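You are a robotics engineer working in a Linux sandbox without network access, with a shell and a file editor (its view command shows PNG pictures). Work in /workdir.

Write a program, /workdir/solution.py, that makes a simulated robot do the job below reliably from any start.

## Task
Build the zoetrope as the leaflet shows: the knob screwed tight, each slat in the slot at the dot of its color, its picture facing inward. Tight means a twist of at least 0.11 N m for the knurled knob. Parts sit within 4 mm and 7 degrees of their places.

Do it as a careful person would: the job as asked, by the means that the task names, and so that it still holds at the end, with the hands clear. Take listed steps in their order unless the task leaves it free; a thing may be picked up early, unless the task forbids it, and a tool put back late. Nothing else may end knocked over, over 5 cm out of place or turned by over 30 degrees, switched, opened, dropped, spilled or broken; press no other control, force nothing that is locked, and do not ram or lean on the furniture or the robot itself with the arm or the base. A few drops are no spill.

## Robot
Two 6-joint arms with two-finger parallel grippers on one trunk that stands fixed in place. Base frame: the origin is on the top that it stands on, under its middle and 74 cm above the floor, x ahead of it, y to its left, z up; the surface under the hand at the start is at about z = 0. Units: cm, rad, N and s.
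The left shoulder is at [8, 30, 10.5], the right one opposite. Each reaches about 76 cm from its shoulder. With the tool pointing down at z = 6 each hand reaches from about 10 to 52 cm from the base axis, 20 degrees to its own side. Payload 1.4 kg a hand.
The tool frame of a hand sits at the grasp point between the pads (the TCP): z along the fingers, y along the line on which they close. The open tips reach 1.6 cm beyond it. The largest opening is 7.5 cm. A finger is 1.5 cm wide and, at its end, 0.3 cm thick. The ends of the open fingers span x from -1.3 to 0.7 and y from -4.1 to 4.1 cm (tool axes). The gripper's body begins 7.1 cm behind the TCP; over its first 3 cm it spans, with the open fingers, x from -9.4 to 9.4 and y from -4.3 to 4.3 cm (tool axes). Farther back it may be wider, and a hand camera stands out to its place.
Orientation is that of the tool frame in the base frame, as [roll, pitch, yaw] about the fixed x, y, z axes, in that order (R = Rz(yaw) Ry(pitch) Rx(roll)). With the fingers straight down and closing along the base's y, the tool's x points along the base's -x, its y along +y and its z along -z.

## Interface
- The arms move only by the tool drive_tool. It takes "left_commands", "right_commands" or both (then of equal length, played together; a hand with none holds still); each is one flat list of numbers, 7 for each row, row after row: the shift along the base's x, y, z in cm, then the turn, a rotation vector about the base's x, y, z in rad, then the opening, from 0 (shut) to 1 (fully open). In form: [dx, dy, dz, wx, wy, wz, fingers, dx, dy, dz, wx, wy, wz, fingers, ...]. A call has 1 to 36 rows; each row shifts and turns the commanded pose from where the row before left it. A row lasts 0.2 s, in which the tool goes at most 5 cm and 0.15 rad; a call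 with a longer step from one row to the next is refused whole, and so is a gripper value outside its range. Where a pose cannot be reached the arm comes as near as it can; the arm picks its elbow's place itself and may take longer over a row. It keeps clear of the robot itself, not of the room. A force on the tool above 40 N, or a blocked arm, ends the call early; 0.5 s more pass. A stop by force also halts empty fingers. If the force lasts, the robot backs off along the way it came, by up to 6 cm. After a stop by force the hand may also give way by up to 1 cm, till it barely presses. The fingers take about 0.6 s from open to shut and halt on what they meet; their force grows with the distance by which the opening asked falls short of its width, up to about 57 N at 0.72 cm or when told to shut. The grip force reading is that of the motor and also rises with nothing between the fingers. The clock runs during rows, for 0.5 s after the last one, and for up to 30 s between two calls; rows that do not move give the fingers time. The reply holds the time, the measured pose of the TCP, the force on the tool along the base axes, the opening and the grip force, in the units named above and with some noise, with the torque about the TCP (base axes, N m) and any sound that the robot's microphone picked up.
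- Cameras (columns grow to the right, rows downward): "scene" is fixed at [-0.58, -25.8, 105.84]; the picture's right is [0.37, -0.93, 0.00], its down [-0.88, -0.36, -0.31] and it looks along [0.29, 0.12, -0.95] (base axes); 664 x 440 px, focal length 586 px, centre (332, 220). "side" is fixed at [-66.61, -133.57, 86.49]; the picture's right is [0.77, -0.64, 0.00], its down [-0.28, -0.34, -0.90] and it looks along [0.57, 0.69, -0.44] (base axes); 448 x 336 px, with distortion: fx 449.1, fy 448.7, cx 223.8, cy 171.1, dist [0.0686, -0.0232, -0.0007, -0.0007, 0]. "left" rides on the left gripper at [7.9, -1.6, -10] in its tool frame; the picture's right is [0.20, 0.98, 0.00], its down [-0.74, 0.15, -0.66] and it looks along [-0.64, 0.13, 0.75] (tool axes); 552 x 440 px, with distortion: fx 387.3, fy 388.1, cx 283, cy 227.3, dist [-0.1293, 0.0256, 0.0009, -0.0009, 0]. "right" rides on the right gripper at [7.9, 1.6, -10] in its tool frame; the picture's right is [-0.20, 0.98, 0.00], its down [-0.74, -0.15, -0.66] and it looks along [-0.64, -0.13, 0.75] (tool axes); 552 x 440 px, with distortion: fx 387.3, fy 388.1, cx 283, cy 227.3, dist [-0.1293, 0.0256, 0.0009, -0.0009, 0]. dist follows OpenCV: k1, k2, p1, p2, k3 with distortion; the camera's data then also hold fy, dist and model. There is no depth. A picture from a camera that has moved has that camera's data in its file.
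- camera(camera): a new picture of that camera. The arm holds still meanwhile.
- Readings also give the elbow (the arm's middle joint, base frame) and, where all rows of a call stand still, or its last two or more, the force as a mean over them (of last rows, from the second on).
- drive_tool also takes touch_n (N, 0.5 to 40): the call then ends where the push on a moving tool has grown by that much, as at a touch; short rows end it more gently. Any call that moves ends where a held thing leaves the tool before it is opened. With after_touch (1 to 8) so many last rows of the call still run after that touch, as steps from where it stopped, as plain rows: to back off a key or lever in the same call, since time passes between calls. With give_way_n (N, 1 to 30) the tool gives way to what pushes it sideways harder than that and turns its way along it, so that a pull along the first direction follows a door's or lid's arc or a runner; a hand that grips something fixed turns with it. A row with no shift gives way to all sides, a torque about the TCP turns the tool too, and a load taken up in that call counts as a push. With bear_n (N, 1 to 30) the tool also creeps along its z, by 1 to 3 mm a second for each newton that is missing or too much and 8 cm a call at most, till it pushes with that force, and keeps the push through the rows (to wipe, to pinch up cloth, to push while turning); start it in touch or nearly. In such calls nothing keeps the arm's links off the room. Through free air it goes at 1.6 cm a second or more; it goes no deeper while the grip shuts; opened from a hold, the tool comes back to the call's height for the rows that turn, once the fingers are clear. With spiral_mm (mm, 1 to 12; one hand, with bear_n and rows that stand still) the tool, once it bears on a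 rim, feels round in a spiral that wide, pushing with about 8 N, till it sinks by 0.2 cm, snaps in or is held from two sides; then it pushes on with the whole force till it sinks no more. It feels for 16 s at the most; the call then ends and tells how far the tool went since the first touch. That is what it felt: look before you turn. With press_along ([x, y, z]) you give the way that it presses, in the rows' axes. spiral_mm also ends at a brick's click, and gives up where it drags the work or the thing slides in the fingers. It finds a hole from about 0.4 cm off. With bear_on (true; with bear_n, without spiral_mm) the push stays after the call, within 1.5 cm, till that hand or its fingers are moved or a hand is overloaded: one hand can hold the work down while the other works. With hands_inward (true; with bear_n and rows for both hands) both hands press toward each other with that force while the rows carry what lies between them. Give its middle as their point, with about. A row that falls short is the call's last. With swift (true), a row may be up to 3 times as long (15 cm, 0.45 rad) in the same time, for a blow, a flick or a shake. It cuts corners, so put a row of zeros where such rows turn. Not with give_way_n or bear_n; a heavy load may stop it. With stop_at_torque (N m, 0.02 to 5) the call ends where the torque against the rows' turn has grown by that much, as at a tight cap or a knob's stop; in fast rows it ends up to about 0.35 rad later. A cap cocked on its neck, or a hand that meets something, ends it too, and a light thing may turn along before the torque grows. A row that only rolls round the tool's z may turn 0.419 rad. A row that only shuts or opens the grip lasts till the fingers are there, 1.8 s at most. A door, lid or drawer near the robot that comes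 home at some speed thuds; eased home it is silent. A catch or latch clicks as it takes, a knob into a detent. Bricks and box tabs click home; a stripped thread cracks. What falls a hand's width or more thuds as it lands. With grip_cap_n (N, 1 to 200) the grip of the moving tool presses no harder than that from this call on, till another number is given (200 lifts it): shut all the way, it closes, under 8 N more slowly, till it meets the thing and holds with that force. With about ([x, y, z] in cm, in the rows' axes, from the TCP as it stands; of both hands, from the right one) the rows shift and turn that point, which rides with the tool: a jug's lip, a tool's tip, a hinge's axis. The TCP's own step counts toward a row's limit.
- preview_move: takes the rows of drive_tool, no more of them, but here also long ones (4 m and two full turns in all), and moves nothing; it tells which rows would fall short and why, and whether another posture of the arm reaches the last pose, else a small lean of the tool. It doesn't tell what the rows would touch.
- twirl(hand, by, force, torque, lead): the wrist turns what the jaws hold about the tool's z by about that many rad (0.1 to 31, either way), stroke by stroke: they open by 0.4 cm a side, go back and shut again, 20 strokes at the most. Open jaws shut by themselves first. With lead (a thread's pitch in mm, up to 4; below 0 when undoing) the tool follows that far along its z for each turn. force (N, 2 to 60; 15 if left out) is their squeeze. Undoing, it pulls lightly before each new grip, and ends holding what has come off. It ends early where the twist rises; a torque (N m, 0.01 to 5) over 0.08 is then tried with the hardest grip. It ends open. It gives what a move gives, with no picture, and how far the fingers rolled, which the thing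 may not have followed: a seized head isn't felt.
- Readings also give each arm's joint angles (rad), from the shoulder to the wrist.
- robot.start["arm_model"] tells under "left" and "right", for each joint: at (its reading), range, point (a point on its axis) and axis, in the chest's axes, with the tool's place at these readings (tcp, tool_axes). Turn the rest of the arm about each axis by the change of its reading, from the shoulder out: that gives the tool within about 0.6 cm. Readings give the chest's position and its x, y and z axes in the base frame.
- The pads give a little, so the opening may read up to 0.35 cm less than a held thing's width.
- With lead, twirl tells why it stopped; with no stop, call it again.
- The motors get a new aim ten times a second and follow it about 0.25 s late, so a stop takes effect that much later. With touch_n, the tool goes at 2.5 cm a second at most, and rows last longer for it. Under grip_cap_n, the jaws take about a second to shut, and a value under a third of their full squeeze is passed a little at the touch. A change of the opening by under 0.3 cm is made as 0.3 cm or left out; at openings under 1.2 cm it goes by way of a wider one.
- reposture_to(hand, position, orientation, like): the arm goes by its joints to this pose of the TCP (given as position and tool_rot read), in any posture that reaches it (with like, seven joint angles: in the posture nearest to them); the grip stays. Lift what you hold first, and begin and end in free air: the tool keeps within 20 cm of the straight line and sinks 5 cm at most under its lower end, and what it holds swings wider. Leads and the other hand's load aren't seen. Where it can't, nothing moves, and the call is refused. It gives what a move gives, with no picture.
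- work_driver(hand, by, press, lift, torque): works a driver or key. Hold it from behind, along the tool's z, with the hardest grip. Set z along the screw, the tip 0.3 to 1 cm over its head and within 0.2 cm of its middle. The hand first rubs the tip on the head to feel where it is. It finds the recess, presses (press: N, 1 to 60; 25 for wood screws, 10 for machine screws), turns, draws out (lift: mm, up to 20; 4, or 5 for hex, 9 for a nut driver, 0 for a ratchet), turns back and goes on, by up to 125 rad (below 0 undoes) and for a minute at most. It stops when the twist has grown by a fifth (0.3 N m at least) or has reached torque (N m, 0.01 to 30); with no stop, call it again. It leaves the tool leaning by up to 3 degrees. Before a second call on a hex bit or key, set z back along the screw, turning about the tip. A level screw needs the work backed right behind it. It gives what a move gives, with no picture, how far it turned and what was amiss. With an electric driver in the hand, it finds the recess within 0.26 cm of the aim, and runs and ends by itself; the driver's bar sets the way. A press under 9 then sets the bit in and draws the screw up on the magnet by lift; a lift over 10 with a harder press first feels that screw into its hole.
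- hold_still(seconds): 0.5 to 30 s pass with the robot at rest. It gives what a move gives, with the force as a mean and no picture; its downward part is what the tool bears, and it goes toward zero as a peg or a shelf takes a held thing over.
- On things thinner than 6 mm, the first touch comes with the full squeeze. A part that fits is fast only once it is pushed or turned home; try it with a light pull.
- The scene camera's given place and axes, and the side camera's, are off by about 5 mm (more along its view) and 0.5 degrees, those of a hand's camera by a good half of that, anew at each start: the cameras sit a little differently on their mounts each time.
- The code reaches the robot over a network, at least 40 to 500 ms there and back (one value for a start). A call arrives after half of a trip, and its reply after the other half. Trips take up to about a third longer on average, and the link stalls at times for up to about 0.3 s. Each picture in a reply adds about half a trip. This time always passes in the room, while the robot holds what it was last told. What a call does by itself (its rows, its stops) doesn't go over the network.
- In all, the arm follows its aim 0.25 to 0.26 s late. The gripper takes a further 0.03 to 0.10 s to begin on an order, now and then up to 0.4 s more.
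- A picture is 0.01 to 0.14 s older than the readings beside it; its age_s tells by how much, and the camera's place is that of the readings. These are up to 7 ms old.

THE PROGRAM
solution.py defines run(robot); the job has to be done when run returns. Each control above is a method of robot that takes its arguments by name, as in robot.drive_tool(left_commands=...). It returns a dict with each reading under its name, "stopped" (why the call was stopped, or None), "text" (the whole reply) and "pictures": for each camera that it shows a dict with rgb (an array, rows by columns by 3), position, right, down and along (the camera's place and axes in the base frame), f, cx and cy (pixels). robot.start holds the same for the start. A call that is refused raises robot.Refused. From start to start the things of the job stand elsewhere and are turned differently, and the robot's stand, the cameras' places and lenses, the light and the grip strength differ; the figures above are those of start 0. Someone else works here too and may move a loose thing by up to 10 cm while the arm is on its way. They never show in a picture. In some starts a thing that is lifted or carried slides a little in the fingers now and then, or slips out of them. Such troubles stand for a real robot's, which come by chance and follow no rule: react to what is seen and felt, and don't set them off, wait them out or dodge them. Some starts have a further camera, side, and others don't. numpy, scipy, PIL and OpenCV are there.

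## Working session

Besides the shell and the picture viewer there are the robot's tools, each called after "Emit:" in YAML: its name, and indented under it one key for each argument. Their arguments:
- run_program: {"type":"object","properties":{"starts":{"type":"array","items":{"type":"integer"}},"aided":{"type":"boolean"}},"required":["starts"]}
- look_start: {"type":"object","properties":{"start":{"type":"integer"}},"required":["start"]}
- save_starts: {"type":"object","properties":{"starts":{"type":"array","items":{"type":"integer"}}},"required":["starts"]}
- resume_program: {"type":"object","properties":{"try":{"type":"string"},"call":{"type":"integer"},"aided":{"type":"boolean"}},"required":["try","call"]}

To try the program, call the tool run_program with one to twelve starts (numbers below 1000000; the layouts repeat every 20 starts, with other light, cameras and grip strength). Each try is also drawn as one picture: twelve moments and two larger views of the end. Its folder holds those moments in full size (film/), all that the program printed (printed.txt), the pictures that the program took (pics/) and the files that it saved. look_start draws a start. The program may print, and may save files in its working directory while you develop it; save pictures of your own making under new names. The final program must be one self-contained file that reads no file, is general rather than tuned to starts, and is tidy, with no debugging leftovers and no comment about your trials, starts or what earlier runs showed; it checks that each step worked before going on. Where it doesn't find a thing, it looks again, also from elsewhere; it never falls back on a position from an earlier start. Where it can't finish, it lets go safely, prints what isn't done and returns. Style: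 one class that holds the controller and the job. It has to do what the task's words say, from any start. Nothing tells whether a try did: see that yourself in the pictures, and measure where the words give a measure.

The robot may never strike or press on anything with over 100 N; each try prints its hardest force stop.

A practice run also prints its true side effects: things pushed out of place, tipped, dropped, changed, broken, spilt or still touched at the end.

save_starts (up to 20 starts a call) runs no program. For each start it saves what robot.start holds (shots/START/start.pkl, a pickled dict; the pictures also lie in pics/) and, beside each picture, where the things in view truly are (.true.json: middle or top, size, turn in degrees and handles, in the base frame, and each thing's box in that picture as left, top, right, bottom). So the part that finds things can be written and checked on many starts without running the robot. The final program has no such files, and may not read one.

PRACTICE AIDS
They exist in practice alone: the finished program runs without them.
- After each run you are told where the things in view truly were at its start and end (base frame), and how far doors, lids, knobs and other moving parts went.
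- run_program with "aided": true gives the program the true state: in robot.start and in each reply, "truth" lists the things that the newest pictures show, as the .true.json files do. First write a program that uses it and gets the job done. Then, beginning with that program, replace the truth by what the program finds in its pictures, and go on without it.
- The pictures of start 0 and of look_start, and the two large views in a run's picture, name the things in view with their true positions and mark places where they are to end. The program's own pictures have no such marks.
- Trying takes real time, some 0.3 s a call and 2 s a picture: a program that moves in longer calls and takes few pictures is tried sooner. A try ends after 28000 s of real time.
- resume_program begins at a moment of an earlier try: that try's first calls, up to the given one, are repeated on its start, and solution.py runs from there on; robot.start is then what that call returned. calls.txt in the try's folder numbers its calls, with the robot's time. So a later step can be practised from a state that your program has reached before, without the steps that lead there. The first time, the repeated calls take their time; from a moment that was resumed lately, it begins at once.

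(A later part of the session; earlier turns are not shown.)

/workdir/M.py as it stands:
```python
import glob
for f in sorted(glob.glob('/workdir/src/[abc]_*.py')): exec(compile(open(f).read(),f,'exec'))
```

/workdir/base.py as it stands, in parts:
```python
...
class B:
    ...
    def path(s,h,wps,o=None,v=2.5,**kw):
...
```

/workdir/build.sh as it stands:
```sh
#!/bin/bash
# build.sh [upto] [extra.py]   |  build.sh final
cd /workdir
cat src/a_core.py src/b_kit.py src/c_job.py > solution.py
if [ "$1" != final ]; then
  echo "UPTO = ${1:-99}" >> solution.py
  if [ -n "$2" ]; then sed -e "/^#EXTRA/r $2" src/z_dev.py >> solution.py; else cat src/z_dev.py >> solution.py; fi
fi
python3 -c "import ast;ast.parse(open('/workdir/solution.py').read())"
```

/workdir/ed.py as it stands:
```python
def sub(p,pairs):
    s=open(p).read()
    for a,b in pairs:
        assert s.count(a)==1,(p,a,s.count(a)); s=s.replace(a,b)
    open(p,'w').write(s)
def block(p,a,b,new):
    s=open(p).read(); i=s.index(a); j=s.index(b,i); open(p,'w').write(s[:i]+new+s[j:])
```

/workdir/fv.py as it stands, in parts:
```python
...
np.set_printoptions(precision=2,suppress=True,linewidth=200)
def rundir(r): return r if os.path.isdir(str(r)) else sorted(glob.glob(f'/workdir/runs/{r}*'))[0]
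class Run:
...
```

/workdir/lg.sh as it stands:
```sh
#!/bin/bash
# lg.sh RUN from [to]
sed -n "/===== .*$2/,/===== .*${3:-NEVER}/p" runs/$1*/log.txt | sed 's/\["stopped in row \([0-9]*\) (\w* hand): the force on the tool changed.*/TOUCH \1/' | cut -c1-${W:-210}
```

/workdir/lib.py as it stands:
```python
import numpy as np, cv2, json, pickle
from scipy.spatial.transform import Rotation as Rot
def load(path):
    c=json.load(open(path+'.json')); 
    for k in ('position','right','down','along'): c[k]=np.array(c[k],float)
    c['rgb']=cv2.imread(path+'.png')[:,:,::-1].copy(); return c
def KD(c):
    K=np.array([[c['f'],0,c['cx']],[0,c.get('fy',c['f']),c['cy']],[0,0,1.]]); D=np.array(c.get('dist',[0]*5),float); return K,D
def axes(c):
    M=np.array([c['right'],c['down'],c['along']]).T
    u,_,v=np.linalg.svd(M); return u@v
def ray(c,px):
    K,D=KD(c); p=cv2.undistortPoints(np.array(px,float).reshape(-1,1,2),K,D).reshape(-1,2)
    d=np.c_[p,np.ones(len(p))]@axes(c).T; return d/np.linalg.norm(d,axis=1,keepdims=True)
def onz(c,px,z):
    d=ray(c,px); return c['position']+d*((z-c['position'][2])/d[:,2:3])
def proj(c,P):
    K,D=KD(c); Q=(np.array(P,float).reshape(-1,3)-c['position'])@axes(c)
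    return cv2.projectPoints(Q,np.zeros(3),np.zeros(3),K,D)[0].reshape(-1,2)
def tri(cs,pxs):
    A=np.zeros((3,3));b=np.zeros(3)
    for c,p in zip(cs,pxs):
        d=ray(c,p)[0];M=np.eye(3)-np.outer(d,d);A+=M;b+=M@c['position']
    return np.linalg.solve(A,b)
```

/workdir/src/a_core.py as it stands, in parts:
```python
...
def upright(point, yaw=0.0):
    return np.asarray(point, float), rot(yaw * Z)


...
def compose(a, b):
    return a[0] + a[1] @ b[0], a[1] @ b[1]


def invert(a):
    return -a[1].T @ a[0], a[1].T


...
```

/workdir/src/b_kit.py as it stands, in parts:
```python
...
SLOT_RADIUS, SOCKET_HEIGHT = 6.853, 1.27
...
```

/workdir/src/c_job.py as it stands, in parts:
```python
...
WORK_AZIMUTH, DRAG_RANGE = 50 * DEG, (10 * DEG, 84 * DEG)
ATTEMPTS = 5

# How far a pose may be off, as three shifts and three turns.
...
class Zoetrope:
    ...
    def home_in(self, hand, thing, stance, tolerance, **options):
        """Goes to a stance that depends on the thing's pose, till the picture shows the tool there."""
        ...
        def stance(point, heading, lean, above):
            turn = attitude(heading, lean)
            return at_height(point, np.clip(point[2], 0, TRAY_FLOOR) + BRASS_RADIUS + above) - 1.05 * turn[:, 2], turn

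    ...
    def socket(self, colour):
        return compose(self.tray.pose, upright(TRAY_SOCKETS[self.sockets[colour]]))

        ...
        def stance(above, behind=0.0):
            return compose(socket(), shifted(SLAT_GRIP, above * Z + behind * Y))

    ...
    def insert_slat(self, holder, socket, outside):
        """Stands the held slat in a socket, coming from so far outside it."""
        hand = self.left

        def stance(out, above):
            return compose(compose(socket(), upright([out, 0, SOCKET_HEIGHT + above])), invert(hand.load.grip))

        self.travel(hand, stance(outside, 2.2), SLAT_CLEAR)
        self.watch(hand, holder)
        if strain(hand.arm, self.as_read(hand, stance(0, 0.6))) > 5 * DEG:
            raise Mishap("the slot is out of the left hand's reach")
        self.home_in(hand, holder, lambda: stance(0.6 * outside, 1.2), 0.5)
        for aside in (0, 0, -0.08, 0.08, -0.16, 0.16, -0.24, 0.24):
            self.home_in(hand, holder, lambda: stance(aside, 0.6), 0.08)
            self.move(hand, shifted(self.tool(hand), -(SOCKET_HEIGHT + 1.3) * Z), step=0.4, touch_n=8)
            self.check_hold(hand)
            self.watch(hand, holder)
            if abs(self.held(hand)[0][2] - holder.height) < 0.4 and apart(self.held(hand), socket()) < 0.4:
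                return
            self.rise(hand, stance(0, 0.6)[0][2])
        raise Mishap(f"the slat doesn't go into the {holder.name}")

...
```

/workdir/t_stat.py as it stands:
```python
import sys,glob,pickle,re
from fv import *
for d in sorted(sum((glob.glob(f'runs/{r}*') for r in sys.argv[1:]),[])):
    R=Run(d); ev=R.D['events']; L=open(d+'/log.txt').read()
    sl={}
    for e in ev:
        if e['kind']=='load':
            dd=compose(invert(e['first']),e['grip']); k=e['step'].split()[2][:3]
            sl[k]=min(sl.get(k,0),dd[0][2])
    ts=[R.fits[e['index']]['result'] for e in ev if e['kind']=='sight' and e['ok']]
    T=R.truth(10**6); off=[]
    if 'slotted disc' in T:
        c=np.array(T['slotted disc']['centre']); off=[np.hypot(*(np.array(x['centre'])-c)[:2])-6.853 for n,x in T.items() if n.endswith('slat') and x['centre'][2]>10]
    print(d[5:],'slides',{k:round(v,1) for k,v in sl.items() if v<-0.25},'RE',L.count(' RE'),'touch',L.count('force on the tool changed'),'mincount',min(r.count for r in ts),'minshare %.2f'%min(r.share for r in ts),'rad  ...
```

```bash
cd /workdir && cat > /tmp/e5.py <<'EOF'
import sys; sys.path.insert(0,'/workdir')
from ed import *
p='src/c_job.py'
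sub(p,[('''        def stance(out, above):
            return compose(compose(socket(), upright([out, 0, SOCKET_HEIGHT + above])), invert(hand.load.grip))
''','''        def stance(out, above, along=0.0):
            return compose(compose(socket(), upright([out, along, SOCKET_HEIGHT + above])), invert(hand.load.grip))
'''),
('''        for aside in (0, 0, -0.08, 0.08, -0.16, 0.16, -0.24, 0.24):
            self.home_in(hand, holder, lambda: stance(aside, 0.6), 0.08)
''','''        for out, along in SLOT_TRIES:
            self.home_in(hand, holder, lambda: stance(out, 0.6, along), 0.08)
'''),
("ATTEMPTS = 5\n","SLOT_TRIES = (0, 0), (0, 0), (-0.08, 0.1), (0.08, -0.1), (0, 0.25), (0, -0.25), (-0.18, 0), (0.18, 0)\nATTEMPTS = 5\n")])
EOF
python3 /tmp/e5.py; W=190 ./lg.sh 021_start43 "mounting the disc" "mounting the knob" | sed 's/F \[[^]]*\]//; s/ dbt.*//' | sed -n 5,62p
```

```text
[74 t95]   sight 267 foot True 0.92 147 [ 20.08 -11.71   0.  ] yaw -0.0 err [-1.3 -0.9 -0. ] 0.02 tool [ 19.97 -11.85  12.21]
[75 t100]  r travel<confirm<find 16 d [ 18.19 -29.21   0.74] p [38.36, -41.38, 12.72]  o 5.59   
[76 t100]   sight 278 disc True 0.98 430 [ 39.32 -42.67   0.97] yaw 5.1 err [-0.8  0.4  0. ] 0.02 tool [ 38.35 -41.21  12.74]
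[77 t101]  r home_in<pick<mount 3 d [ 0.97 -1.46 -7.24] p [39.27, -42.77, 5.68]  o 5.59   
[78 t101]   sight 291 disc True 0.97 375 [ 39.27 -42.84   0.97] yaw 4.9 err [-0.7  0.5  0. ] 0.04 tool [ 39.28 -42.66   5.71]
[79 t104]  r home_in<pick<mount 2 d [-0.01 -0.18 -2.71] p [39.1, -42.99, 3.02]  o 5.59 {'touch_n': 12}  
[80 t104]   sight 309 disc True 0.96 354 [ 39.27 -42.82   0.97] yaw 5.0 err [-0.7  0.6  0. ] 0.00 tool [ 39.09 -42.9    3.02]
[81 t105]  r home_in<pick<mount 1 d [ 0.18  0.08 -0.02] p [39.21, -42.9, 3.05]  o 5.59 {'touch_n': 12}  
[82 t105]   sight 322 disc True 0.95 346 [ 39.31 -42.68   0.97] yaw 5.2 err [-0.6  0.5  0. ] -0.00 tool [ 39.22 -42.8    3.05]
[83 t106]  r home_in<pick<mount 1 d [ 0.1   0.12 -0.05] p [39.29, -42.76, 2.93]  o 5.59 {'touch_n': 12}  
[84 t106]   sight 328 disc True 0.96 352 [ 39.29 -42.68   0.97] yaw 5.2 err [-0.6  0.6  0. ] 0.01 tool [ 39.25 -42.66   2.88]
[85 t108]  r fingers<grasp<take 3 d [0. 0. 0.] p [39.24, -42.79, 2.9]  o 3.29   
[86 t109]  r rise<mount<mount_disc 2 d [0.   0.   3.29] p [39.25, -42.78, 6.0]  o 3.29   
[87 t109]   load 336 pic 87 disc p [ 39.25 -42.71   4.14] d [-0.05 -0.16  0.05] [ 0.  -0.  -0.1] share 0.95 334
[88 t111]  r travel<mount<mount_disc 10 d [-9.7  15.68 -0.04] p [33.51, -32.99, 6.36]  o 0.0  ['stopped in row 6 (right hand): the held thing left the tool; the commanded p
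[88 t111] MISHAP mounting the disc the disc slipped out of the right hand
[89 t113]  r fingers<release<free_hands 3 d [0. 0. 0.] p [33.5, -32.98, 6.34]  o 1.81 {'grip_cap_n': 200}  
[90 t114]  r rise<release<free_hands 3 d [0.   0.   6.58] p [33.56, -32.88, 12.91]  o 1.81   
[90 t114] ===== mounting the disc
[91 t117]  r travel<sits<sits 13 d [-15.39  20.57   0.11] p [18.21, -12.52, 13.14]  o 1.81   
[92 t117]   sits disc False [ 18.56 -11.46   5.5 ] seat 5.49 share 0.11
[93 t118]  r travel<confirm<find 1 d [-0.09  0.22 -0.12] p [18.11, -12.29, 13.08]  o 1.81   
[94 t118]   sight 364 foot True 0.85 151 [ 20.   -11.62   0.  ] yaw -0.0 err [-1.3 -1.1 -0. ] 0.01 tool [ 18.16 -12.32  13.08]
[95 t120]  r home_in<mount<mount_disc 1 d [ 1.83  0.7  -0.88] p [19.75, -11.51, 12.06]  o 1.81   
[96 t120]   sight 373 foot True 0.95 155 [ 20.06 -11.68   0.  ] yaw -0.0 err [-1.3 -1.  -0. ] 0.03 tool [ 19.78 -11.56  12.08]
[97 t121]  r home_in<mount<mount_disc 1 d [ 0.28 -0.13  0.12] p [20.0, -11.66, 12.18]  o 1.81   
[98 t121]   sight 391 foot True 0.88 141 [ 20.05 -11.68   0.  ] yaw -0.0 err [-1.2 -0.9 -0. ] -0.01 tool [ 20.04 -11.68  12.17]
[99 t125]  r travel<confirm<find 16 d [ 18.13 -29.35   0.8 ] p [38.44, -40.88, 13.11]  o 5.51   
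[100 t125]   sight 415 disc True 0.92 254 [ 36.68 -38.5    0.97] yaw 7.7 err [-2.2  0.3  0. ] -0.13 tool [ 38.43 -40.77  12.99]
[101 t128]  r home_in<pick<mount 4 d [-1.76  2.27 -7.49] p [36.75, -38.64, 5.38]  o 5.51   
[102 t128]   sight 442 disc False 0.25 105 [ 36.68 -38.5    0.97] yaw 7.7 err [-0.7  0.5  0. ] 0.04 tool [ 36.72 -38.54   5.41]
[102 t128] MISHAP mounting the disc the disc is not where it was
[103 t130]  r rise<release<free_hands 4 d [0.   0.   7.59] p [36.59, -38.79, 13.13]  o 5.51   
[103 t130] ===== mounting the disc
[104 t134]  r travel<sits<sits 15 d [-18.45  26.51  -0.11] p [18.02, -12.18, 12.64]  o 5.51   
[105 t134]   sits disc False [ 18.26 -11.3    5.49] seat 5.49 share 0.10
[106 t135]  r travel<confirm<find 1 d [ 0.08 -0.07  0.39] p [18.13, -12.27, 13.21]  o 5.51   
[107 t135]   sight 469 foot True 0.83 151 [ 20.09 -11.72   0.  ] yaw -0.0 err [-1.2 -1.1 -0. ] 0.01 tool [ 18.18 -12.3   13.21]
[108 t136]  r home_in<mount<mount_disc 1 d [ 1.92  0.58 -1.01] p [19.91, -11.73, 12.28]  o 5.51   
[109 t136]   sight 484 foot True 0.91 149 [ 20.03 -11.69   0.  ] yaw -0.0 err [-1.2 -0.8 -0. ] 0.02 tool [ 19.94 -11.76  12.3 ]
[110 t140]  r travel<confirm<find 14 d [ 15.47 -25.2    0.69] p [35.37, -36.93, 13.15]  o 5.51   
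[111 t140]   sight 503 disc True 0.95 449 [ 36.44 -43.57   0.97] yaw 8.6 err [-1.   0.3  0. ] 0.03 tool [ 35.38 -36.88  13.18]
[112 t143]  r home_in<pick<mount 5 d [ 1.06 -6.69 -7.68] p [36.66, -43.56, 5.18]  o 5.51   
[113 t143]   sight 516 disc True 0.96 364 [ 36.43 -43.63   0.97] yaw 8.6 err [-0.6  0.6  0. ] 0.02 tool [ 36.66 -43.44   5.2 ]
[114 t145]  r home_in<pick<mount 1 d [-0.23 -0.19 -2.2 ] p [36.41, -43.79, 3.07]  o 5.51 {'touch_n': 12}  
[115 t145]   sight 533 disc True 0.94 344 [ 36.42 -43.63   0.97] yaw 8.5 err [-0.6  0.6  0. ] 0.01 tool [ 36.39 -43.66   3.07]
[116 t147]  r fingers<grasp<take 3 d [0. 0. 0.] p [36.43, -43.75, 3.07]  o 3.33   
[117 t148]  r rise<mount<mount_disc 2 d [0.   0.   3.12] p [36.45, -43.88, 6.15]  o 3.44   
[118 t148]   load 542 pic 118 disc p [ 36.41 -43.64   4.06] d [0. 0. 0.] [0. 0. 0.] share 0.24 85
[119 t149]  r travel<mount<mount_disc 10 d [-8.11 15.96 -0.06] p [36.43, -43.87, 6.14]  o 0.0  ['stopped in row 1 (right hand): the held thing left the tool; the commanded
[119 t149] MISHAP mounting the disc the disc slipped out of the right hand
[120 t150]  r fingers<release<free_hands 3 d [0. 0. 0.] p [36.44, -43.86, 6.11]  o 1.81 {'grip_cap_n': 200}  
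[121 t151]  r rise<release<free_hands 3 d [0.   0.   6.81] p [36.52, -43.79, 12.94]  o 1.81   
[121 t151] ===== mounting the disc
[122 t155]  r travel<sits<sits 17 d [-18.4   31.5    0.08] p [17.8, -12.41, 12.95]  o 1.81   
[123 t155]   sits disc False [ 18.11 -11.32   5.51] seat 5.49 share 0.14
[124 t157]  r travel<confirm<find 1 d [0.29 0.14 0.06] p [18.14, -12.21, 13.07]  o 1.81   
[125 t157]   sight 567 foot True 0.86 152 [ 20.1 -11.7   0. ] yaw -0.0 err [-1.2 -1.1 -0. ] 0.00 tool [ 18.18 -12.23  13.07]
```

```bash
cd /workdir && ./build.sh
```

```text
(no output)
```

Emit:
run_program:
  starts: [276,150,6,297,318,339,340,361,382,403,424,445]
  aided: true

```text
start 276: the program ran to its end; ended at 881 s after 440 calls; force stops 0; side effects: none; picture: runs/022_start276/film.png
truly, at the start (base frame, cm): zoetrope foot middle [35.9, -17.7, 4.6], turned 132.0 degrees; brass bearing middle [20.0, -39.4, 1.1], turned 90.0 degrees; slotted disc middle [33.5, -44.4, 1.9], turned -90.0 degrees; red slat middle [26.4, 14.5, 5.4], turned -90.0 degrees; orange slat middle [39.6, 21.5, 5.4], turned -90.0 degrees; yellow slat middle [19.8, 21.5, 5.4], turned -90.0 degrees; green slat middle [33.0, 14.5, 5.4], turned -90.0 degrees; teal slat middle [19.8, 7.5, 5.4], turned -90.0 degrees; blue slat middle [39.6, 7.5, 5.4], turned -90.0 degrees; purple slat middle [26.4, 7.5, 5.4], turned -90.0 degrees; pink slat middle [19.8, 14.5, 5.4], turned -90.0 degrees; brown slat middle [33.0, 21.5, 5.4], turned -90.0 degrees; white slat middle [26.4, 21.5, 5.4], turned -90.0 degrees; knurled knob middle [20.0, -49.4, 1.5], turned 90.0 degrees; green audio plug middle [39.1, 33.4, 1.1], turned 90.0 degrees; green audio plug middle [34.1, 31.0, 1.1],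 turned 90.0 degrees
truly, at the end (base frame, cm): zoetrope foot middle [20.3, -8.0, 4.6], turned 132.0 degrees; brass bearing middle [20.3, -8.0, 4.2], turned 177.0 degrees; slotted disc middle [20.3, -8.0, 6.4], turned 69.0 degrees; red slat middle [14.0, -5.6, 10.5], turned 69.0 degrees; orange slat middle [16.6, -2.4, 10.5], turned 33.0 degrees; yellow slat middle [20.7, -1.4, 10.5], turned -3.0 degrees; green slat middle [24.6, -2.8, 10.5], turned -39.0 degrees; teal slat middle [26.7, -6.4, 10.5], turned -75.0 degrees; blue slat middle [26.7, -10.5, 10.5], turned -111.0 degrees; purple slat middle [24.0, -13.8, 10.5], turned -147.0 degrees; pink slat middle [20.0, -15.0, 10.5], turned 177.0 degrees; brown slat middle [15.9, -13.5, 10.5], turned 141.0 degrees; white slat middle [13.6, -9.8, 10.5], turned 105.0 degrees; knurled knob middle [20.3, -8.0, 9.1], turned -151.0 degrees; yellow audio plug middle [34.1, 44.2, 1.1], turned 90.0 degrees; zoetrope tray middle [29.5, -44.4, 0.6], turned -90.0 degrees
The zoetrope is built.

start 150: the program ran to its end; ended at 985 s after 471 calls; force stops 0; side effects: none; picture: runs/022_start150/film.png
truly, at the start (base frame, cm): zoetrope foot middle [30.4, -7.9, 4.6], turned 37.0 degrees; brass bearing middle [25.0, -34.5, 1.1], turned 90.0 degrees; slotted disc middle [38.5, -39.5, 1.9], turned -90.0 degrees; red slat middle [32.0, 19.2, 5.4], turned -89.0 degrees; orange slat middle [45.1, 26.4, 5.4], turned -89.0 degrees; yellow slat middle [25.3, 26.1, 5.4], turned -89.0 degrees; green slat middle [38.6, 19.3, 5.4], turned -89.0 degrees; teal slat middle [25.6, 12.1, 5.4], turned -89.0 degrees; blue slat middle [45.4, 12.4, 5.4], turned -89.0 degrees; purple slat middle [32.2, 12.2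, 5.4], turned -89.0 degrees; pink slat middle [25.4, 19.1, 5.4], turned -89.0 degrees; brown slat middle [38.3, 26.3, 5.4], turned -89.0 degrees; white slat middle [31.9, 26.2, 5.4], turned -89.0 degrees; knurled knob middle [25.0, -44.5, 1.5], turned 90.0 degrees; green audio plug middle [39.1, 36.0, 1.1], turned 90.0 degrees; green audio plug middle [44.1, 38.4, 1.1], turned 90.0 degrees
truly, at the end (base frame, cm): zoetrope foot middle [19.9, -7.4, 4.6], turned 36.0 degrees; brass bearing middle [19.9, -7.5, 4.2], turned 97.0 degrees; slotted disc middle [19.9, -7.5, 6.4], turned 66.0 degrees; red slat middle [13.5, -4.7, 10.5], turned 66.0 degrees; orange slat middle [16.5, -1.6, 10.5], turned 30.0 degrees; yellow slat middle [20.6, -0.8, 10.5], turned -6.0 degrees; green slat middle [24.4, -2.4, 10.5], turned -41.0 degrees; teal slat middle [26.4, -6.0, 10.5], turned -78.0 degrees; blue slat middle [25.9, -10.1, 10.5], turned -114.0 degrees; purple slat middle [23.4, -13.3, 10.5], turned -150.0 degrees; pink slat middle [19.2, -14.3, 10.5], turned 174.0 degrees; brown slat middle [15.5, -12.4, 10.5], turned 138.0 degrees; white slat middle [13.1, -9.0, 10.5], turned 102.0 degrees; knurled knob middle [19.9, -7.4, 9.1], turned -173.0 degrees; blue audio lead middle [31.1, 46.2, 0.6]; red audio lead middle [31.1, 41.8, 0.6]
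The zoetrope is built.

start 6: the program ran to its end; ended at 813 s after 473 calls; force stops 0; side effects: none; picture: runs/022_start6/film.png
truly, at the start (base frame, cm): zoetrope foot middle [31.0, -15.4, 4.6], turned 78.0 degrees; brass bearing middle [19.0, -34.6, 1.1], turned 93.0 degrees; slotted disc middle [32.8, -38.9, 1.9], turned -87.0 degrees; red slat middle [26.4, 19.5, 5.4], turned -90.0 degrees; orange slat middle [39.6, 26.5, 5.4], turned -90.0 degrees; yellow slat middle [19.8, 26.5, 5.4], turned -90.0 degrees; green slat middle [33.0, 19.5, 5.4], turned -90.0 degrees; teal slat middle [19.8, 12.5, 5.4], turned -90.0 degrees; blue slat middle [39.6, 12.5, 5.4], turned -90.0 degrees; purple slat middle [26.4, 12.5, 5.4], turned -90.0 degrees; pink slat middle [19.8, 19.5, 5.4], turned -90.0 degrees; brown slat middle [33.0, 26.5, 5.4], turned -90.0 degrees; white slat middle [26.4, 26.5, 5.4], turned -90.0 degrees; knurled knob middle [19.5, -44.6, 1.5], turned 93.0 degrees; green audio plug middle [34.1, 36.0, 1.1], turned 90.0 degrees; green audio plug middle [39.1, 38.4, 1.1], turned 90.0 degrees
truly, at the end (base frame, cm): zoetrope foot middle [20.2, -7.1, 4.6], turned 78.0 degrees; brass bearing middle [20.2, -7.1, 4.2], turned 161.0 degrees; slotted disc middle [20.2, -7.1, 6.4], turned 69.0 degrees; red slat middle [14.0, -4.7, 10.5], turned 69.0 degrees; orange slat middle [16.6, -1.6, 10.5], turned 33.0 degrees; yellow slat middle [20.6, -0.3, 10.5], turned -3.0 degrees; green slat middle [24.5, -1.9, 10.5], turned -39.0 degrees; teal slat middle [27.0, -5.4, 10.5], turned -75.0 degrees; blue slat middle [26.3, -9.5, 10.5], turned -111.0 degrees; purple slat middle [23.9, -12.9, 10.5], turned -147.0 degrees; pink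 slat middle [19.8, -14.1, 10.5], turned 177.0 degrees; brown slat middle [15.8, -12.5, 10.5], turned 141.0 degrees; white slat middle [13.4, -8.9, 10.5], turned 105.0 degrees; knurled knob middle [20.2, -7.1, 9.1], turned -168.0 degrees; blue audio plug middle [34.1, 44.8, 1.1], turned 90.0 degrees; yellow audio plug middle [34.1, 49.2, 1.1], turned 90.0 degrees
The zoetrope is built.

start 297: the program ran to its end; ended at 750 s after 509 calls; force stops 0; side effects: none; picture: runs/022_start297/film.png
truly, at the start (base frame, cm): zoetrope foot middle [21.3, -18.0, 4.6], turned -22.0 degrees; brass bearing middle [21.0, -41.8, 1.1], turned 84.0 degrees; slotted disc middle [33.8, -48.2, 1.9], turned -96.0 degrees; red slat middle [26.4, 9.5, 5.4], turned -90.0 degrees; orange slat middle [39.6, 16.5, 5.4], turned -90.0 degrees; yellow slat middle [19.8, 16.5, 5.4], turned -90.0 degrees; green slat middle [33.0, 9.5, 5.4], turned -90.0 degrees; teal slat middle [19.8, 2.5, 5.4], turned -90.0 degrees; blue slat middle [39.6, 2.5, 5.4], turned -90.0 degrees; purple slat middle [26.4, 2.5, 5.4], turned -90.0 degrees; pink slat middle [19.8, 9.5, 5.4], turned -90.0 degrees; brown slat middle [33.0, 16.5, 5.4], turned -90.0 degrees; white slat middle [26.4, 16.5, 5.4], turned -90.0 degrees; knurled knob middle [19.9, -51.7, 1.5], turned 84.0 degrees; green audio plug middle [39.1, 28.4, 1.1], turned 90.0 degrees; red audio plug middle [39.1, 32.8, 1.1], turned 90.0 degrees
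truly, at the end (base frame, cm): zoetrope foot middle [20.7, -11.8, 4.6], turned -23.0 degrees; brass bearing middle [20.7, -11.8, 4.2], turned 167.0 degrees; slotted disc middle [20.7, -11.8, 6.4], turned 67.0 degrees; red slat middle [14.6, -9.2, 10.5], turned 67.0 degrees; orange slat middle [17.1, -5.8, 10.5], turned 31.0 degrees; yellow slat middle [21.3, -5.2, 10.5], turned -5.0 degrees; green slat middle [25.1, -6.7, 10.5], turned -41.0 degrees; teal slat middle [27.5, -10.2, 10.5], turned -77.0 degrees; blue slat middle [27.1, -14.5, 10.5], turned -113.0 degrees; purple slat middle [24.3, -17.8, 10.5], turned -149.0 degrees; pink slat middle [20.0, -18.8, 10.5], turned 175.0 degrees; brown slat middle [16.2, -16.9, 10.5], turned 139.0 degrees; white slat middle [14.0, -13.3, 10.5], turned 103.0 degrees; knurled knob middle [20.7, -11.8, 9.1], turned -159.0 degrees; zoetrope tray middle [29.9, -47.8, 0.6], turned -96.0 degrees; yellow audio lead middle [26.1, 40.6, 0.6]
The zoetrope is built.

start 318: the program ran to its end; ended at 1149 s after 463 calls; force stops 0; side effects: none; picture: runs/022_start318/film.png
truly, at the start (base frame, cm): zoetrope foot middle [39.0, -13.4, 4.6], turned -118.0 degrees; brass bearing middle [24.5, -42.1, 1.1], turned 93.0 degrees; slotted disc middle [38.2, -46.4, 1.9], turned -87.0 degrees; red slat middle [32.0, 9.4, 5.4], turned -88.0 degrees; orange slat middle [44.9, 17.0, 5.4], turned -88.0 degrees; yellow slat middle [25.1, 16.1, 5.4], turned -88.0 degrees; green slat middle [38.6, 9.7, 5.4], turned -88.0 degrees; teal slat middle [25.7, 2.1, 5.4], turned -88.0 degrees; blue slat middle [45.5, 3.0, 5.4], turned -88.0 degrees; purple slat middle [32.3, 2.4, 5.4], turned -88.0 degrees; pink slat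 middle [25.4, 9.1, 5.4], turned -88.0 degrees; brown slat middle [38.3, 16.7, 5.4], turned -88.0 degrees; white slat middle [31.7, 16.4, 5.4], turned -88.0 degrees; knurled knob middle [24.9, -52.0, 1.5], turned 93.0 degrees; red audio plug middle [39.1, 30.4, 1.1], turned 90.0 degrees; green audio plug middle [39.1, 26.0, 1.1], turned 90.0 degrees
truly, at the end (base frame, cm): zoetrope foot middle [20.1, -12.8, 4.6], turned -118.0 degrees; brass bearing middle [20.1, -12.9, 4.2], turned 173.0 degrees; slotted disc middle [20.1, -12.9, 6.4], turned 69.0 degrees; red slat middle [13.7, -10.4, 10.5], turned 69.0 degrees; orange slat middle [16.3, -7.0, 10.5], turned 33.0 degrees; yellow slat middle [20.5, -6.1, 10.5], turned -3.0 degrees; green slat middle [24.5, -7.5, 10.5], turned -39.0 degrees; teal slat middle [26.7, -11.1, 10.5], turned -75.0 degrees; blue slat middle [26.3, -15.2, 10.5], turned -111.0 degrees; purple slat middle [23.9, -18.8, 10.5], turned -147.0 degrees; pink slat middle [19.8, -19.6, 10.5], turned 177.0 degrees; brown slat middle [15.7, -18.3, 10.5], turned 141.0 degrees; white slat middle [13.6, -14.6, 10.5], turned 105.0 degrees; knurled knob middle [20.1, -12.8, 9.1], turned -158.0 degrees; zoetrope tray middle [34.2, -46.6, 0.6], turned -87.0 degrees; yellow audio lead middle [31.1, 40.6, 0.6]
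The zoetrope is built.

start 339: the program ran to its end; ended at 793 s after 438 calls; force stops 0; side effects: none; picture: runs/022_start339/film.png
truly, at the start (base frame, cm): zoetrope foot middle [26.9, -21.2, 4.6], turned -157.0 degrees; brass bearing middle [20.4, -38.8, 1.1], turned 87.0 degrees; slotted disc middle [33.6, -44.5, 1.9], turned -93.0 degrees; red slat middle [25.9, 14.4, 5.4], turned -92.0 degrees; orange slat middle [39.4, 20.9, 5.4], turned -92.0 degrees; yellow slat middle [19.6, 21.6, 5.4], turned -92.0 degrees; green slat middle [32.5, 14.2, 5.4], turned -92.0 degrees; teal slat middle [19.1, 7.6, 5.4], turned -92.0 degrees; blue slat middle [38.9, 6.9, 5.4], turned -92.0 degrees; purple slat middle [25.7, 7.4, 5.4], turned -92.0 degrees; pink slat middle [19.3, 14.6, 5.4], turned -92.0 degrees; brown slat middle [32.8, 21.2, 5.4], turned -92.0 degrees; white slat middle [26.2, 21.4, 5.4], turned -92.0 degrees; knurled knob middle [19.8, -48.8, 1.5], turned 87.0 degrees; green audio plug middle [39.1, 33.4, 1.1], turned 90.0 degrees; green audio plug middle [34.1, 31.0, 1.1], turned 90.0 degrees
truly, at the end (base frame, cm): zoetrope foot middle [19.9, -6.8, 4.6], turned -157.0 degrees; brass bearing middle [19.9, -6.8, 4.2], turned 156.0 degrees; slotted disc middle [19.9, -6.8, 6.4], turned 67.0 degrees; red slat middle [13.6, -4.2, 10.5], turned 67.0 degrees; orange slat middle [16.3, -1.0, 10.5], turned 31.0 degrees; yellow slat middle [20.4, -0.2, 10.5], turned -5.0 degrees; green slat middle [24.3, -1.7, 10.5], turned -40.0 degrees; teal slat middle [26.3, -5.3, 10.5], turned -77.0 degrees; blue slat middle [26.2, -9.4, 10.5], turned -113.0 degrees; purple slat middle [23.3, -12.4, 10.5], turned -149.0 degrees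; pink slat middle [19.3, -13.8, 10.5], turned 175.0 degrees; brown slat middle [15.3, -12.1, 10.5], turned 139.0 degrees; white slat middle [13.1, -8.4, 10.5], turned 103.0 degrees; knurled knob middle [19.9, -6.8, 9.1], turned -178.0 degrees; yellow audio plug middle [34.1, 44.2, 1.1], turned 90.0 degrees; zoetrope tray middle [29.6, -44.3, 0.6], turned -93.0 degrees
mounting the knob: the knob is not where it was
The zoetrope is built.

start 340: the program ran to its end; ended at 792 s after 484 calls; force stops 0; side effects: none; picture: runs/022_start340/film.png
truly, at the start (base frame, cm): zoetrope foot middle [26.3, -18.4, 4.6], turned -7.0 degrees; brass bearing middle [20.0, -38.1, 1.1], turned 88.0 degrees; slotted disc middle [33.3, -43.6, 1.9], turned -92.0 degrees; red slat middle [26.4, 14.5, 5.4], turned -90.0 degrees; orange slat middle [39.6, 21.5, 5.4], turned -90.0 degrees; yellow slat middle [19.8, 21.5, 5.4], turned -90.0 degrees; green slat middle [33.0, 14.5, 5.4], turned -90.0 degrees; teal slat middle [19.8, 7.5, 5.4], turned -90.0 degrees; blue slat middle [39.6, 7.5, 5.4], turned -90.0 degrees; purple slat middle [26.4, 7.5, 5.4], turned -90.0 degrees; pink slat middle [19.8, 14.5, 5.4], turned -90.0 degrees; brown slat middle [33.0, 21.5, 5.4], turned -90.0 degrees; white slat middle [26.4, 21.5, 5.4], turned -90.0 degrees; knurled knob middle [19.6, -48.1, 1.5], turned 88.0 degrees; green audio plug middle [39.1, 33.4, 1.1], turned 90.0 degrees; green audio plug middle [34.1, 31.0, 1.1], turned 90.0 degrees
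truly, at the end (base frame, cm): zoetrope foot middle [20.0, -6.7, 4.6], turned -7.0 degrees; brass bearing middle [20.0, -6.7, 4.2], turned 158.0 degrees; slotted disc middle [19.9, -6.7, 6.4], turned 63.0 degrees; red slat middle [13.8, -3.6, 10.5], turned 63.0 degrees; orange slat middle [16.7, -0.5, 10.5], turned 27.0 degrees; yellow slat middle [20.9, -0.2, 10.5], turned -9.0 degrees; green slat middle [24.8, -1.8, 10.5], turned -45.0 degrees; teal slat middle [26.5, -5.7, 10.5], turned -81.0 degrees; blue slat middle [25.8, -9.7, 10.5], turned -117.0 degrees; purple slat middle [22.9, -12.6, 10.5], turned -153.0 degrees; pink slat middle [18.9, -13.6, 10.5], turned 171.0 degrees; brown slat middle [15.0, -11.7, 10.5], turned 135.0 degrees; white slat middle [13.0, -7.8, 10.5], turned 99.0 degrees; knurled knob middle [20.0, -6.7, 9.1], turned -163.0 degrees; yellow audio plug middle [34.1, 44.2, 1.1], turned 90.0 degrees; yellow audio lead middle [26.1, 45.6, 0.6]
mounting the green slat: the disc is not where it was
The zoetrope is built.

start 361: the program ran to its end; ended at 779 s after 420 calls; force stops 0; side effects: none; picture: runs/022_start361/film.png
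truly, at the start (base frame, cm): zoetrope foot middle [41.3, -28.0, 4.6], turned 85.0 degrees; brass bearing middle [25.7, -44.9, 1.1], turned 88.0 degrees; slotted disc middle [39.1, -50.3, 1.9], turned -92.0 degrees; red slat middle [31.4, 9.5, 5.4], turned -90.0 degrees; orange slat middle [44.6, 16.5, 5.4], turned -90.0 degrees; yellow slat middle [24.8, 16.5, 5.4], turned -90.0 degrees; green slat middle [38.0, 9.5, 5.4], turned -90.0 degrees; teal slat middle [24.8, 2.5, 5.4], turned -90.0 degrees; blue slat middle [44.6, 2.5, 5.4], turned -90.0 degrees; purple slat middle [31.4, 2.5, 5.4], turned -90.0 degrees; pink slat middle [24.8, 9.5, 5.4], turned -90.0 degrees; brown slat middle [38.0, 16.5, 5.4], turned -90.0 degrees; white slat middle [31.4, 16.5, 5.4], turned -90.0 degrees; knurled knob middle [25.4, -54.9, 1.5], turned 88.0 degrees; red audio plug middle [39.1, 30.4, 1.1], turned 90.0 degrees; green audio plug middle [39.1, 26.0, 1.1], turned 90.0 degrees
truly, at the end (base frame, cm): zoetrope foot middle [20.1, -13.3, 4.6], turned 84.0 degrees; brass bearing middle [20.1, -13.3, 4.2], turned 173.0 degrees; slotted disc middle [20.0, -13.3, 6.4], turned 69.0 degrees; red slat middle [13.9, -10.9, 10.5], turned 69.0 degrees; orange slat middle [16.4, -7.8, 10.5], turned 33.0 degrees; yellow slat middle [20.4, -6.7, 10.5], turned -3.0 degrees; green slat middle [24.4, -7.9, 10.5], turned -39.0 degrees; teal slat middle [26.6, -11.5, 10.5], turned -75.0 degrees; blue slat middle [26.6, -15.8, 10.5], turned -111.0 degrees; purple slat middle [23.9, -19.2, 10.5], turned -147.0 degrees; pink slat middle [19.7, -20.0, 10.5], turned 177.0 degrees; brown slat middle [15.8, -18.6, 10.5], turned 141.0 degrees; white slat middle [13.5, -15.1, 10.5], turned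 105.0 degrees; knurled knob middle [20.1, -13.3, 9.1], turned -166.0 degrees; yellow audio lead middle [31.1, 40.6, 0.6]; zoetrope tray middle [35.1, -50.1, 0.6], turned -92.0 degrees
The zoetrope is built.

start 382: the program ran to its end; ended at 684 s after 397 calls; force stops 0; side effects: none; picture: runs/022_start382/film.png
truly, at the start (base frame, cm): zoetrope foot middle [35.3, -14.6, 4.6], turned 22.0 degrees; brass bearing middle [25.0, -43.6, 1.1], turned 94.0 degrees; slotted disc middle [38.8, -47.7, 1.9], turned -86.0 degrees; red slat middle [31.4, 9.6, 5.4], turned -94.0 degrees; orange slat middle [45.0, 15.7, 5.4], turned -94.0 degrees; yellow slat middle [25.3, 17.0, 5.4], turned -94.0 degrees; green slat middle [38.0, 9.2, 5.4], turned -94.0 degrees; teal slat middle [24.3, 3.1, 5.4], turned -94.0 degrees; blue slat middle [44.1, 1.7, 5.4], turned -94.0 degrees; purple slat middle [30.9, 2.6, 5.4], turned -94.0 degrees; pink slat middle [24.8, 10.1, 5.4], turned -94.0 degrees; brown slat middle [38.5, 16.1, 5.4], turned -94.0 degrees; white slat middle [31.9, 16.6, 5.4], turned -94.0 degrees; knurled knob middle [25.6, -53.6, 1.5], turned 94.0 degrees; red audio plug middle [39.1, 30.4, 1.1], turned 90.0 degrees; green audio plug middle [39.1, 26.0, 1.1], turned 90.0 degrees
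truly, at the end (base frame, cm): zoetrope foot middle [20.4, -12.5, 4.6], turned 22.0 degrees; brass bearing middle [20.4, -12.5, 4.2], turned 167.0 degrees; slotted disc middle [20.4, -12.5, 6.4], turned 68.0 degrees; red slat middle [13.9, -9.9, 10.5], turned 68.0 degrees; orange slat middle [16.8, -7.0, 10.5], turned 32.0 degrees; yellow slat middle [20.8, -5.9, 10.5], turned -4.0 degrees; green slat middle [24.8, -7.2, 10.5], turned -40.0 degrees; teal slat middle [27.0, -10.9, 10.5], turned -76.0 degrees; blue slat middle [26.8, -15.0, 10.5], turned -112.0 degrees; purple slat middle [24.0, -18.3, 10.5], turned -148.0 degrees; pink slat middle [20.0, -19.5, 10.5], turned 176.0 degrees; brown slat middle [15.9, -17.9, 10.5], turned 140.0 degrees; white slat middle [13.6, -14.3, 10.5], turned 104.0 degrees; knurled knob middle [20.4, -12.5, 9.1], turned -165.0 degrees; yellow audio lead middle [31.1, 40.6, 0.6]; zoetrope tray middle [34.8, -47.9, 0.6], turned -86.0 degrees
The zoetrope is built.

start 403: the program ran to its end; ended at 860 s after 407 calls; force stops 0; side effects: none; picture: runs/022_start403/film.png
truly, at the start (base frame, cm): zoetrope foot middle [33.1, -17.5, 4.6], turned 143.0 degrees; brass bearing middle [25.4, -39.0, 1.1], turned 95.0 degrees; slotted disc middle [39.3, -42.7, 1.9], turned -85.0 degrees; red slat middle [32.1, 9.9, 5.4], turned -88.0 degrees; orange slat middle [45.0, 17.4, 5.4], turned -88.0 degrees; yellow slat middle [25.3, 16.6, 5.4], turned -88.0 degrees; green slat middle [38.7, 10.2, 5.4], turned -88.0 degrees; teal slat middle [25.8, 2.6, 5.4], turned -88.0 degrees; blue slat middle [45.6, 3.4, 5.4], turned -88.0 degrees; purple slat middle [32.4, 2.9, 5.4], turned -88.0 degrees; pink slat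 middle [25.5, 9.6, 5.4], turned -88.0 degrees; brown slat middle [38.4, 17.2, 5.4], turned -88.0 degrees; white slat middle [31.9, 16.9, 5.4], turned -88.0 degrees; knurled knob middle [26.3, -48.9, 1.5], turned 95.0 degrees; red audio plug middle [39.1, 30.4, 1.1], turned 90.0 degrees; green audio plug middle [39.1, 26.0, 1.1], turned 90.0 degrees
truly, at the end (base frame, cm): zoetrope foot middle [13.4, -6.2, 4.6], turned 146.0 degrees; brass bearing middle [13.4, -6.3, 4.2], turned 178.0 degrees; slotted disc middle [13.4, -6.3, 6.4], turned 69.0 degrees; red slat middle [7.1, -3.8, 10.5], turned 69.0 degrees; orange slat middle [9.8, -0.7, 10.5], turned 33.0 degrees; yellow slat middle [13.8, 0.5, 10.5], turned -3.0 degrees; green slat middle [17.8, -0.9, 10.5], turned -39.0 degrees; teal slat middle [20.0, -4.5, 10.5], turned -75.0 degrees; blue slat middle [19.6, -8.7, 10.5], turned -111.0 degrees; purple slat middle [17.0, -11.8, 10.5], turned -147.0 degrees; pink slat middle [13.1, -13.2, 10.5], turned 177.0 degrees; brown slat middle [9.0, -11.7, 10.5], turned 141.0 degrees; white slat middle [6.9, -8.0, 10.5], turned 105.0 degrees; knurled knob middle [13.4, -6.2, 9.1], turned -139.0 degrees; yellow audio lead middle [31.1, 40.6, 0.6]; zoetrope tray middle [35.3, -43.1, 0.6], turned -85.0 degrees
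The zoetrope is built.

start 424: the program ran to its end; ended at 708 s after 403 calls; force stops 0; side effects: none; picture: runs/022_start424/film.png
truly, at the start (base frame, cm): zoetrope foot middle [23.9, -9.3, 4.6], turned 8.0 degrees; brass bearing middle [20.0, -35.6, 1.1], turned 79.0 degrees; slotted disc middle [32.2, -43.2, 1.9], turned -101.0 degrees; red slat middle [25.1, 15.3, 5.4], turned -90.0 degrees; orange slat middle [38.3, 22.3, 5.4], turned -90.0 degrees; yellow slat middle [18.5, 22.3, 5.4], turned -90.0 degrees; green slat middle [31.7, 15.3, 5.4], turned -90.0 degrees; teal slat middle [18.5, 8.3, 5.4], turned -90.0 degrees; blue slat middle [38.3, 8.3, 5.4], turned -90.0 degrees; purple slat middle [25.1, 8.3, 5.4], turned -90.0 degrees; pink slat middle [18.5, 15.3, 5.4], turned -90.0 degrees; brown slat middle [31.7, 22.3, 5.4], turned -90.0 degrees; white slat middle [25.1, 22.3, 5.4], turned -90.0 degrees; knurled knob middle [18.0, -45.4, 1.5], turned 79.0 degrees; green audio plug middle [39.1, 33.4, 1.1], turned 90.0 degrees; green audio plug middle [34.1, 31.0, 1.1], turned 90.0 degrees
truly, at the end (base frame, cm): zoetrope foot middle [14.4, -4.9, 4.6], turned 8.0 degrees; brass bearing middle [14.4, -4.9, 4.2], turned 157.0 degrees; slotted disc middle [14.4, -4.9, 6.4], turned 69.0 degrees; red slat middle [7.9, -2.3, 10.5], turned 69.0 degrees; orange slat middle [10.6, 1.0, 10.5], turned 33.0 degrees; yellow slat middle [14.7, 1.7, 10.5], turned -3.0 degrees; green slat middle [18.7, 0.4, 10.5], turned -39.0 degrees; teal slat middle [20.9, -3.2, 10.5], turned -75.0 degrees; blue slat middle [20.7, -7.3, 10.5], turned -111.0 degrees; purple slat middle [18.2, -10.8, 10.5], turned -147.0 degrees; pink slat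 middle [14.0, -11.9, 10.5], turned 177.0 degrees; brown slat middle [10.0, -10.3, 10.5], turned 141.0 degrees; white slat middle [7.6, -6.7, 10.5], turned 105.0 degrees; knurled knob middle [14.4, -4.9, 9.1], turned -157.0 degrees; yellow audio plug middle [34.1, 44.2, 1.1], turned 90.0 degrees; yellow audio lead middle [26.1, 45.6, 0.6]
The zoetrope is built.

start 445: the program ran to its end; ended at 766 s after 470 calls; force stops 0; side effects: none; picture: runs/022_start445/film.png
truly, at the start (base frame, cm): zoetrope foot middle [29.1, -18.7, 4.6], turned -124.0 degrees; brass bearing middle [26.0, -42.5, 1.1], turned 84.0 degrees; slotted disc middle [38.9, -48.9, 1.9], turned -96.0 degrees; red slat middle [28.3, 9.9, 5.4], turned -88.0 degrees; orange slat middle [41.4, 17.3, 5.4], turned -88.0 degrees; yellow slat middle [21.6, 16.7, 5.4], turned -88.0 degrees; green slat middle [34.9, 10.1, 5.4], turned -88.0 degrees; teal slat middle [21.9, 2.7, 5.4], turned -88.0 degrees; blue slat middle [41.7, 3.3, 5.4], turned -88.0 degrees; purple slat middle [28.5, 2.9, 5.4], turned -88.0 degrees; pink slat middle [21.8, 9.7, 5.4], turned -88.0 degrees; brown slat middle [34.8, 17.1, 5.4], turned -88.0 degrees; white slat middle [28.2, 16.9, 5.4], turned -88.0 degrees; knurled knob middle [24.9, -52.4, 1.5], turned 84.0 degrees; red audio plug middle [39.1, 30.4, 1.1], turned 90.0 degrees; green audio plug middle [39.1, 26.0, 1.1], turned 90.0 degrees
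truly, at the end (base frame, cm): zoetrope foot middle [20.3, -11.7, 4.6], turned -124.0 degrees; brass bearing middle [20.3, -11.7, 4.2], turned 159.0 degrees; slotted disc middle [20.3, -11.7, 6.4], turned 68.0 degrees; red slat middle [14.1, -9.3, 10.5], turned 68.0 degrees; orange slat middle [16.5, -5.8, 10.5], turned 32.0 degrees; yellow slat middle [20.7, -4.9, 10.5], turned -4.0 degrees; green slat middle [24.7, -6.5, 10.5], turned -40.0 degrees; teal slat middle [26.8, -10.1, 10.5], turned -76.0 degrees; blue slat middle [26.7, -14.4, 10.5], turned -112.0 degrees; purple slat middle [23.7, -17.3, 10.5], turned -148.0 degrees; pink slat middle [19.7, -18.7, 10.5], turned 176.0 degrees; brown slat middle [15.9, -16.9, 10.5], turned 140.0 degrees; white slat middle [13.5, -13.4, 10.5], turned 104.0 degrees; knurled knob middle [20.3, -11.7, 9.1], turned -170.0 degrees; yellow audio lead middle [31.1, 40.6, 0.6]; zoetrope tray middle [34.9, -48.5, 0.6], turned -96.0 degrees
The zoetrope is built.
```

```bash
cd /workdir && python3 t_stat.py 022 | sed 's/np.float64//g'; for s in 403 424; do python3 - <<EOF
from fv import *
R=Run('022_start$s'); last=None
for c,t in R.truths:
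    for x in t:
        if x['name']=='zoetrope foot':
            p=np.array(x['centre'])
            if last is None or np.linalg.norm(p-last)>1: print($s,c,p); last=p
EOF
grep "=====" runs/022_start$s/log.txt | head -7 | tr '\n' ' '; echo; done; W=170 ./lg.sh 022_start340 "green" | sed 's/F \[[^]]*\]//; s/ dbt.*//' | grep -B8 -A8 MISHAP;  W=170 ./lg.sh 022_start339 "mounting the knob" "tight" | sed 's/F \[[^]]*\]//; s/ dbt.*//' | grep -B4 -A7 MISHAP
```

```text
022_start150 slides {'whi': (-0.4), 'bro': (-0.4), 'pin': (-0.3)} RE 6 touch 26 mincount 17 minshare 0.76 rad -0.31..0.13 inserts 10
022_start276 slides {} RE 0 touch 28 mincount 15 minshare 0.79 rad -0.26..0.19 inserts 11
022_start297 slides {'ora': (-0.3), 'pur': (-0.4)} RE 6 touch 38 mincount 12 minshare 0.69 rad -0.23..0.18 inserts 16
022_start318 slides {} RE 5 touch 26 mincount 15 minshare 0.79 rad -0.24..0.16 inserts 10
022_start339 slides {'blu': (-0.3)} RE 2 touch 26 mincount 17 minshare 0.77 rad -0.30..0.17 inserts 10
022_start340 slides {} RE 4 touch 36 mincount 15 minshare 0.76 rad -0.28..0.15 inserts 15
022_start361 slides {} RE 1 touch 28 mincount 15 minshare 0.71 rad -0.30..0.22 inserts 11
022_start382 slides {} RE 0 touch 26 mincount 17 minshare 0.79 rad -0.28..0.18 inserts 10
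022_start403 slides {} RE 4 touch 26 mincount 17 minshare 0.77 rad -0.28..0.11 inserts 10
022_start424 slides {'blu': (-0.3)} RE 1 touch 26 mincount 15 minshare 0.74 rad -0.25..0.18 inserts 10
022_start445 slides {'bro': (-0.3)} RE 0 touch 28 mincount 15 minshare 0.80 rad -0.30..0.17 inserts 11
022_start6 slides {'blu': (-0.7), 'gre': (-1.1)} RE 0 touch 28 mincount 16 minshare 0.74 rad -0.30..0.18 inserts 11
403 0 [ 33.1 -17.5   4.6]
403 28 [ 33.9 -17.6   5.7]
403 29 [ 20.3 -11.8   5.9]
403 30 [ 20.3 -11.9   4.6]
403 39 [13.5 -6.2  4.6]
[0 t0] ===== calibrating the cameras [4 t8] ===== sorting the slats [16 t32] ===== placing the foot [34 t61] ===== mounting the bearing [68 t119] ===== mounting the disc [94 t160] ===== mounting the knob [124 t203] ===== tightening the knob 
424 0 [23.9 -9.3  4.6]
424 28 [24.6 -9.   5.6]
424 29 [20.5 -7.4  5.9]
424 30 [20.6 -7.4  4.6]
424 39 [14.4 -4.9  4.6]
[0 t0] ===== calibrating the cameras [4 t7] ===== sorting the slats [16 t26] ===== placing the foot [34 t49] ===== mounting the bearing [64 t92] ===== mounting the disc [88 t122] ===== mounting the knob [120 t158] ===== tightening the knob 
[443 t744]   load 2088 pic 443 slat p [25.03 -1.52  7.41] d [-0.07 -0.    0.05] [-0.   0.5 -0. ] share 0.95 21
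[443 t744]   sight 2097 disc True 0.80 94 [20.33 -6.75  5.49] yaw 155.1 err [-1.4  1.  -0.2] 0.03 tool [24.87 -1.45 15.68]
[444 t745]  l home_in<insert_slat<mount_slat 1 d [-0.   -0.16 -0.03] p [24.94, -1.63, 15.59]  o 0.3   
[445 t745]   load 2102 pic 445 slat p [25.1  -1.74  7.35] d [-0.04 -0.    0.05] [-0.   0.3  0.1] share 0.96 22
[445 t745]   sight 2112 disc True 0.79 95 [20.31 -6.77  5.49] yaw 155.3 err [-1.3  1.  -0.2] 0.03 tool [24.91 -1.64 15.63]
[446 t748]  l insert_slat<mount_slat<f 7 d [ 0.    0.   -2.57] p [24.83, -1.63, 13.7]  o 0.3 {'touch_n': 8} TOUCH 7
[447 t748]   load 2116 pic 447 slat p [25.05 -1.72  5.62] d [-0.15 -0.01  0.07] [-0.1  0.9  0. ] share 0.92 12
[447 t748]   sight 2124 disc False 0.54 43 [20.31 -6.77  5.49] yaw 155.3 err [-0.6 -0.1 -0.2] 0.17 tool [24.78 -1.64 13.89]
[447 t748] MISHAP mounting the green slat the disc is not where it was
[448 t753]  l travel<insert_slat<put_back 16 d [ 8.09 16.54 -1.66] p [32.95, 14.6, 11.88]  o 0.3   
[449 t753]   load 2143 pic 449 slat p [32.98 14.39  3.72] d [-0.01 -0.11  0.06] [-0.5  0.2  0.3] share 0.84 66
[449 t753]   sight 2156 slat tray True 0.94 84 [29.52 14.62  0.4 ] yaw -0.3 err [-2.  -0.4 -0.3] 0.09 tool [32.86 14.61 11.99]
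[450 t754]  l home_in<insert_slat<put_back 1 d [-0.05  0.2  -0.84] p [32.94, 14.88, 11.15]  o 0.3   
[451 t754]   load 2157 pic 451 slat p [32.86 14.71  2.92] d [-0.01 -0.1   0.06] [-0.5  0.2  0.3] share 0.86 68
[451 t754]   sight 2168 slat tray True 0.94 92 [29.56 14.73  0.4 ] yaw -0.1 err [-2.1 -0.4 -0.3] 0.08 tool [32.83 14.93 11.19]
[452 t755]  l home_in<insert_slat<put_back 1 d [ 0.03 -0.01 -0.64] p [33.02, 15.01, 10.59]  o 0.3   
[453 t755]   load 2171 pic 453 slat p [32.87 14.86  2.37] d [-0.01 -0.1   0.06] [-0.5  0.2  0.3] share 0.84 66
[97 t143]  r travel<confirm<find 22 d [  0.36 -38.03   0.54] p [20.52, -45.68, 12.92]  o 4.69   
[98 t143]   sight 344 knob True 0.95 54 [ 20.81 -48.15   0.41] yaw -0.0 err [-1.9 -2.2  0. ] 0.08 tool [ 20.71 -45.64  13.  ]
[99 t145]  r home_in<pick<mount 4 d [ 0.1  -2.51 -8.2 ] p [20.78, -48.21, 4.8]  o 4.69   
[100 t145]   sight 348 knob False 0.06 2 [ 20.81 -48.15   0.41] yaw -0.0 err [-1.9 -2.   0. ] 0.02 tool [ 20.95 -48.18   4.8 ]
[100 t145] MISHAP mounting the knob the knob is not where it was
[101 t147]  r rise<release<free_hands 4 d [0.  0.  8.2] p [20.87, -48.29, 12.85]  o 4.69   
[101 t147] ===== mounting the knob
[102 t152]  r travel<confirm<find 22 d [-2.55 39.81  0.25] p [18.14, -8.56, 13.13]  o 4.69   
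[103 t152]   sight 359 disc True 0.96 428 [20.18 -7.81  5.49] yaw 77.7 err [ 1.1 -3.  -0. ] -0.12 tool [18.1  -8.58 12.98]
[104 t154]  r home_in<mount<mount_knob 1 d [ 2.08  0.77 -0.78] p [20.18, -7.77, 12.33]  o 4.69   
[105 t154]   sight 367 disc True 0.96 381 [20.09 -7.68  5.49] yaw 77.7 err [ 1.  -2.9 -0. ] -0.11 tool [20.13 -7.78 12.21]
[106 t160]  r travel<confirm<find 22 d [  0.54 -38.37   0.59] p [20.61, -46.08, 12.97]  o 4.69   
```

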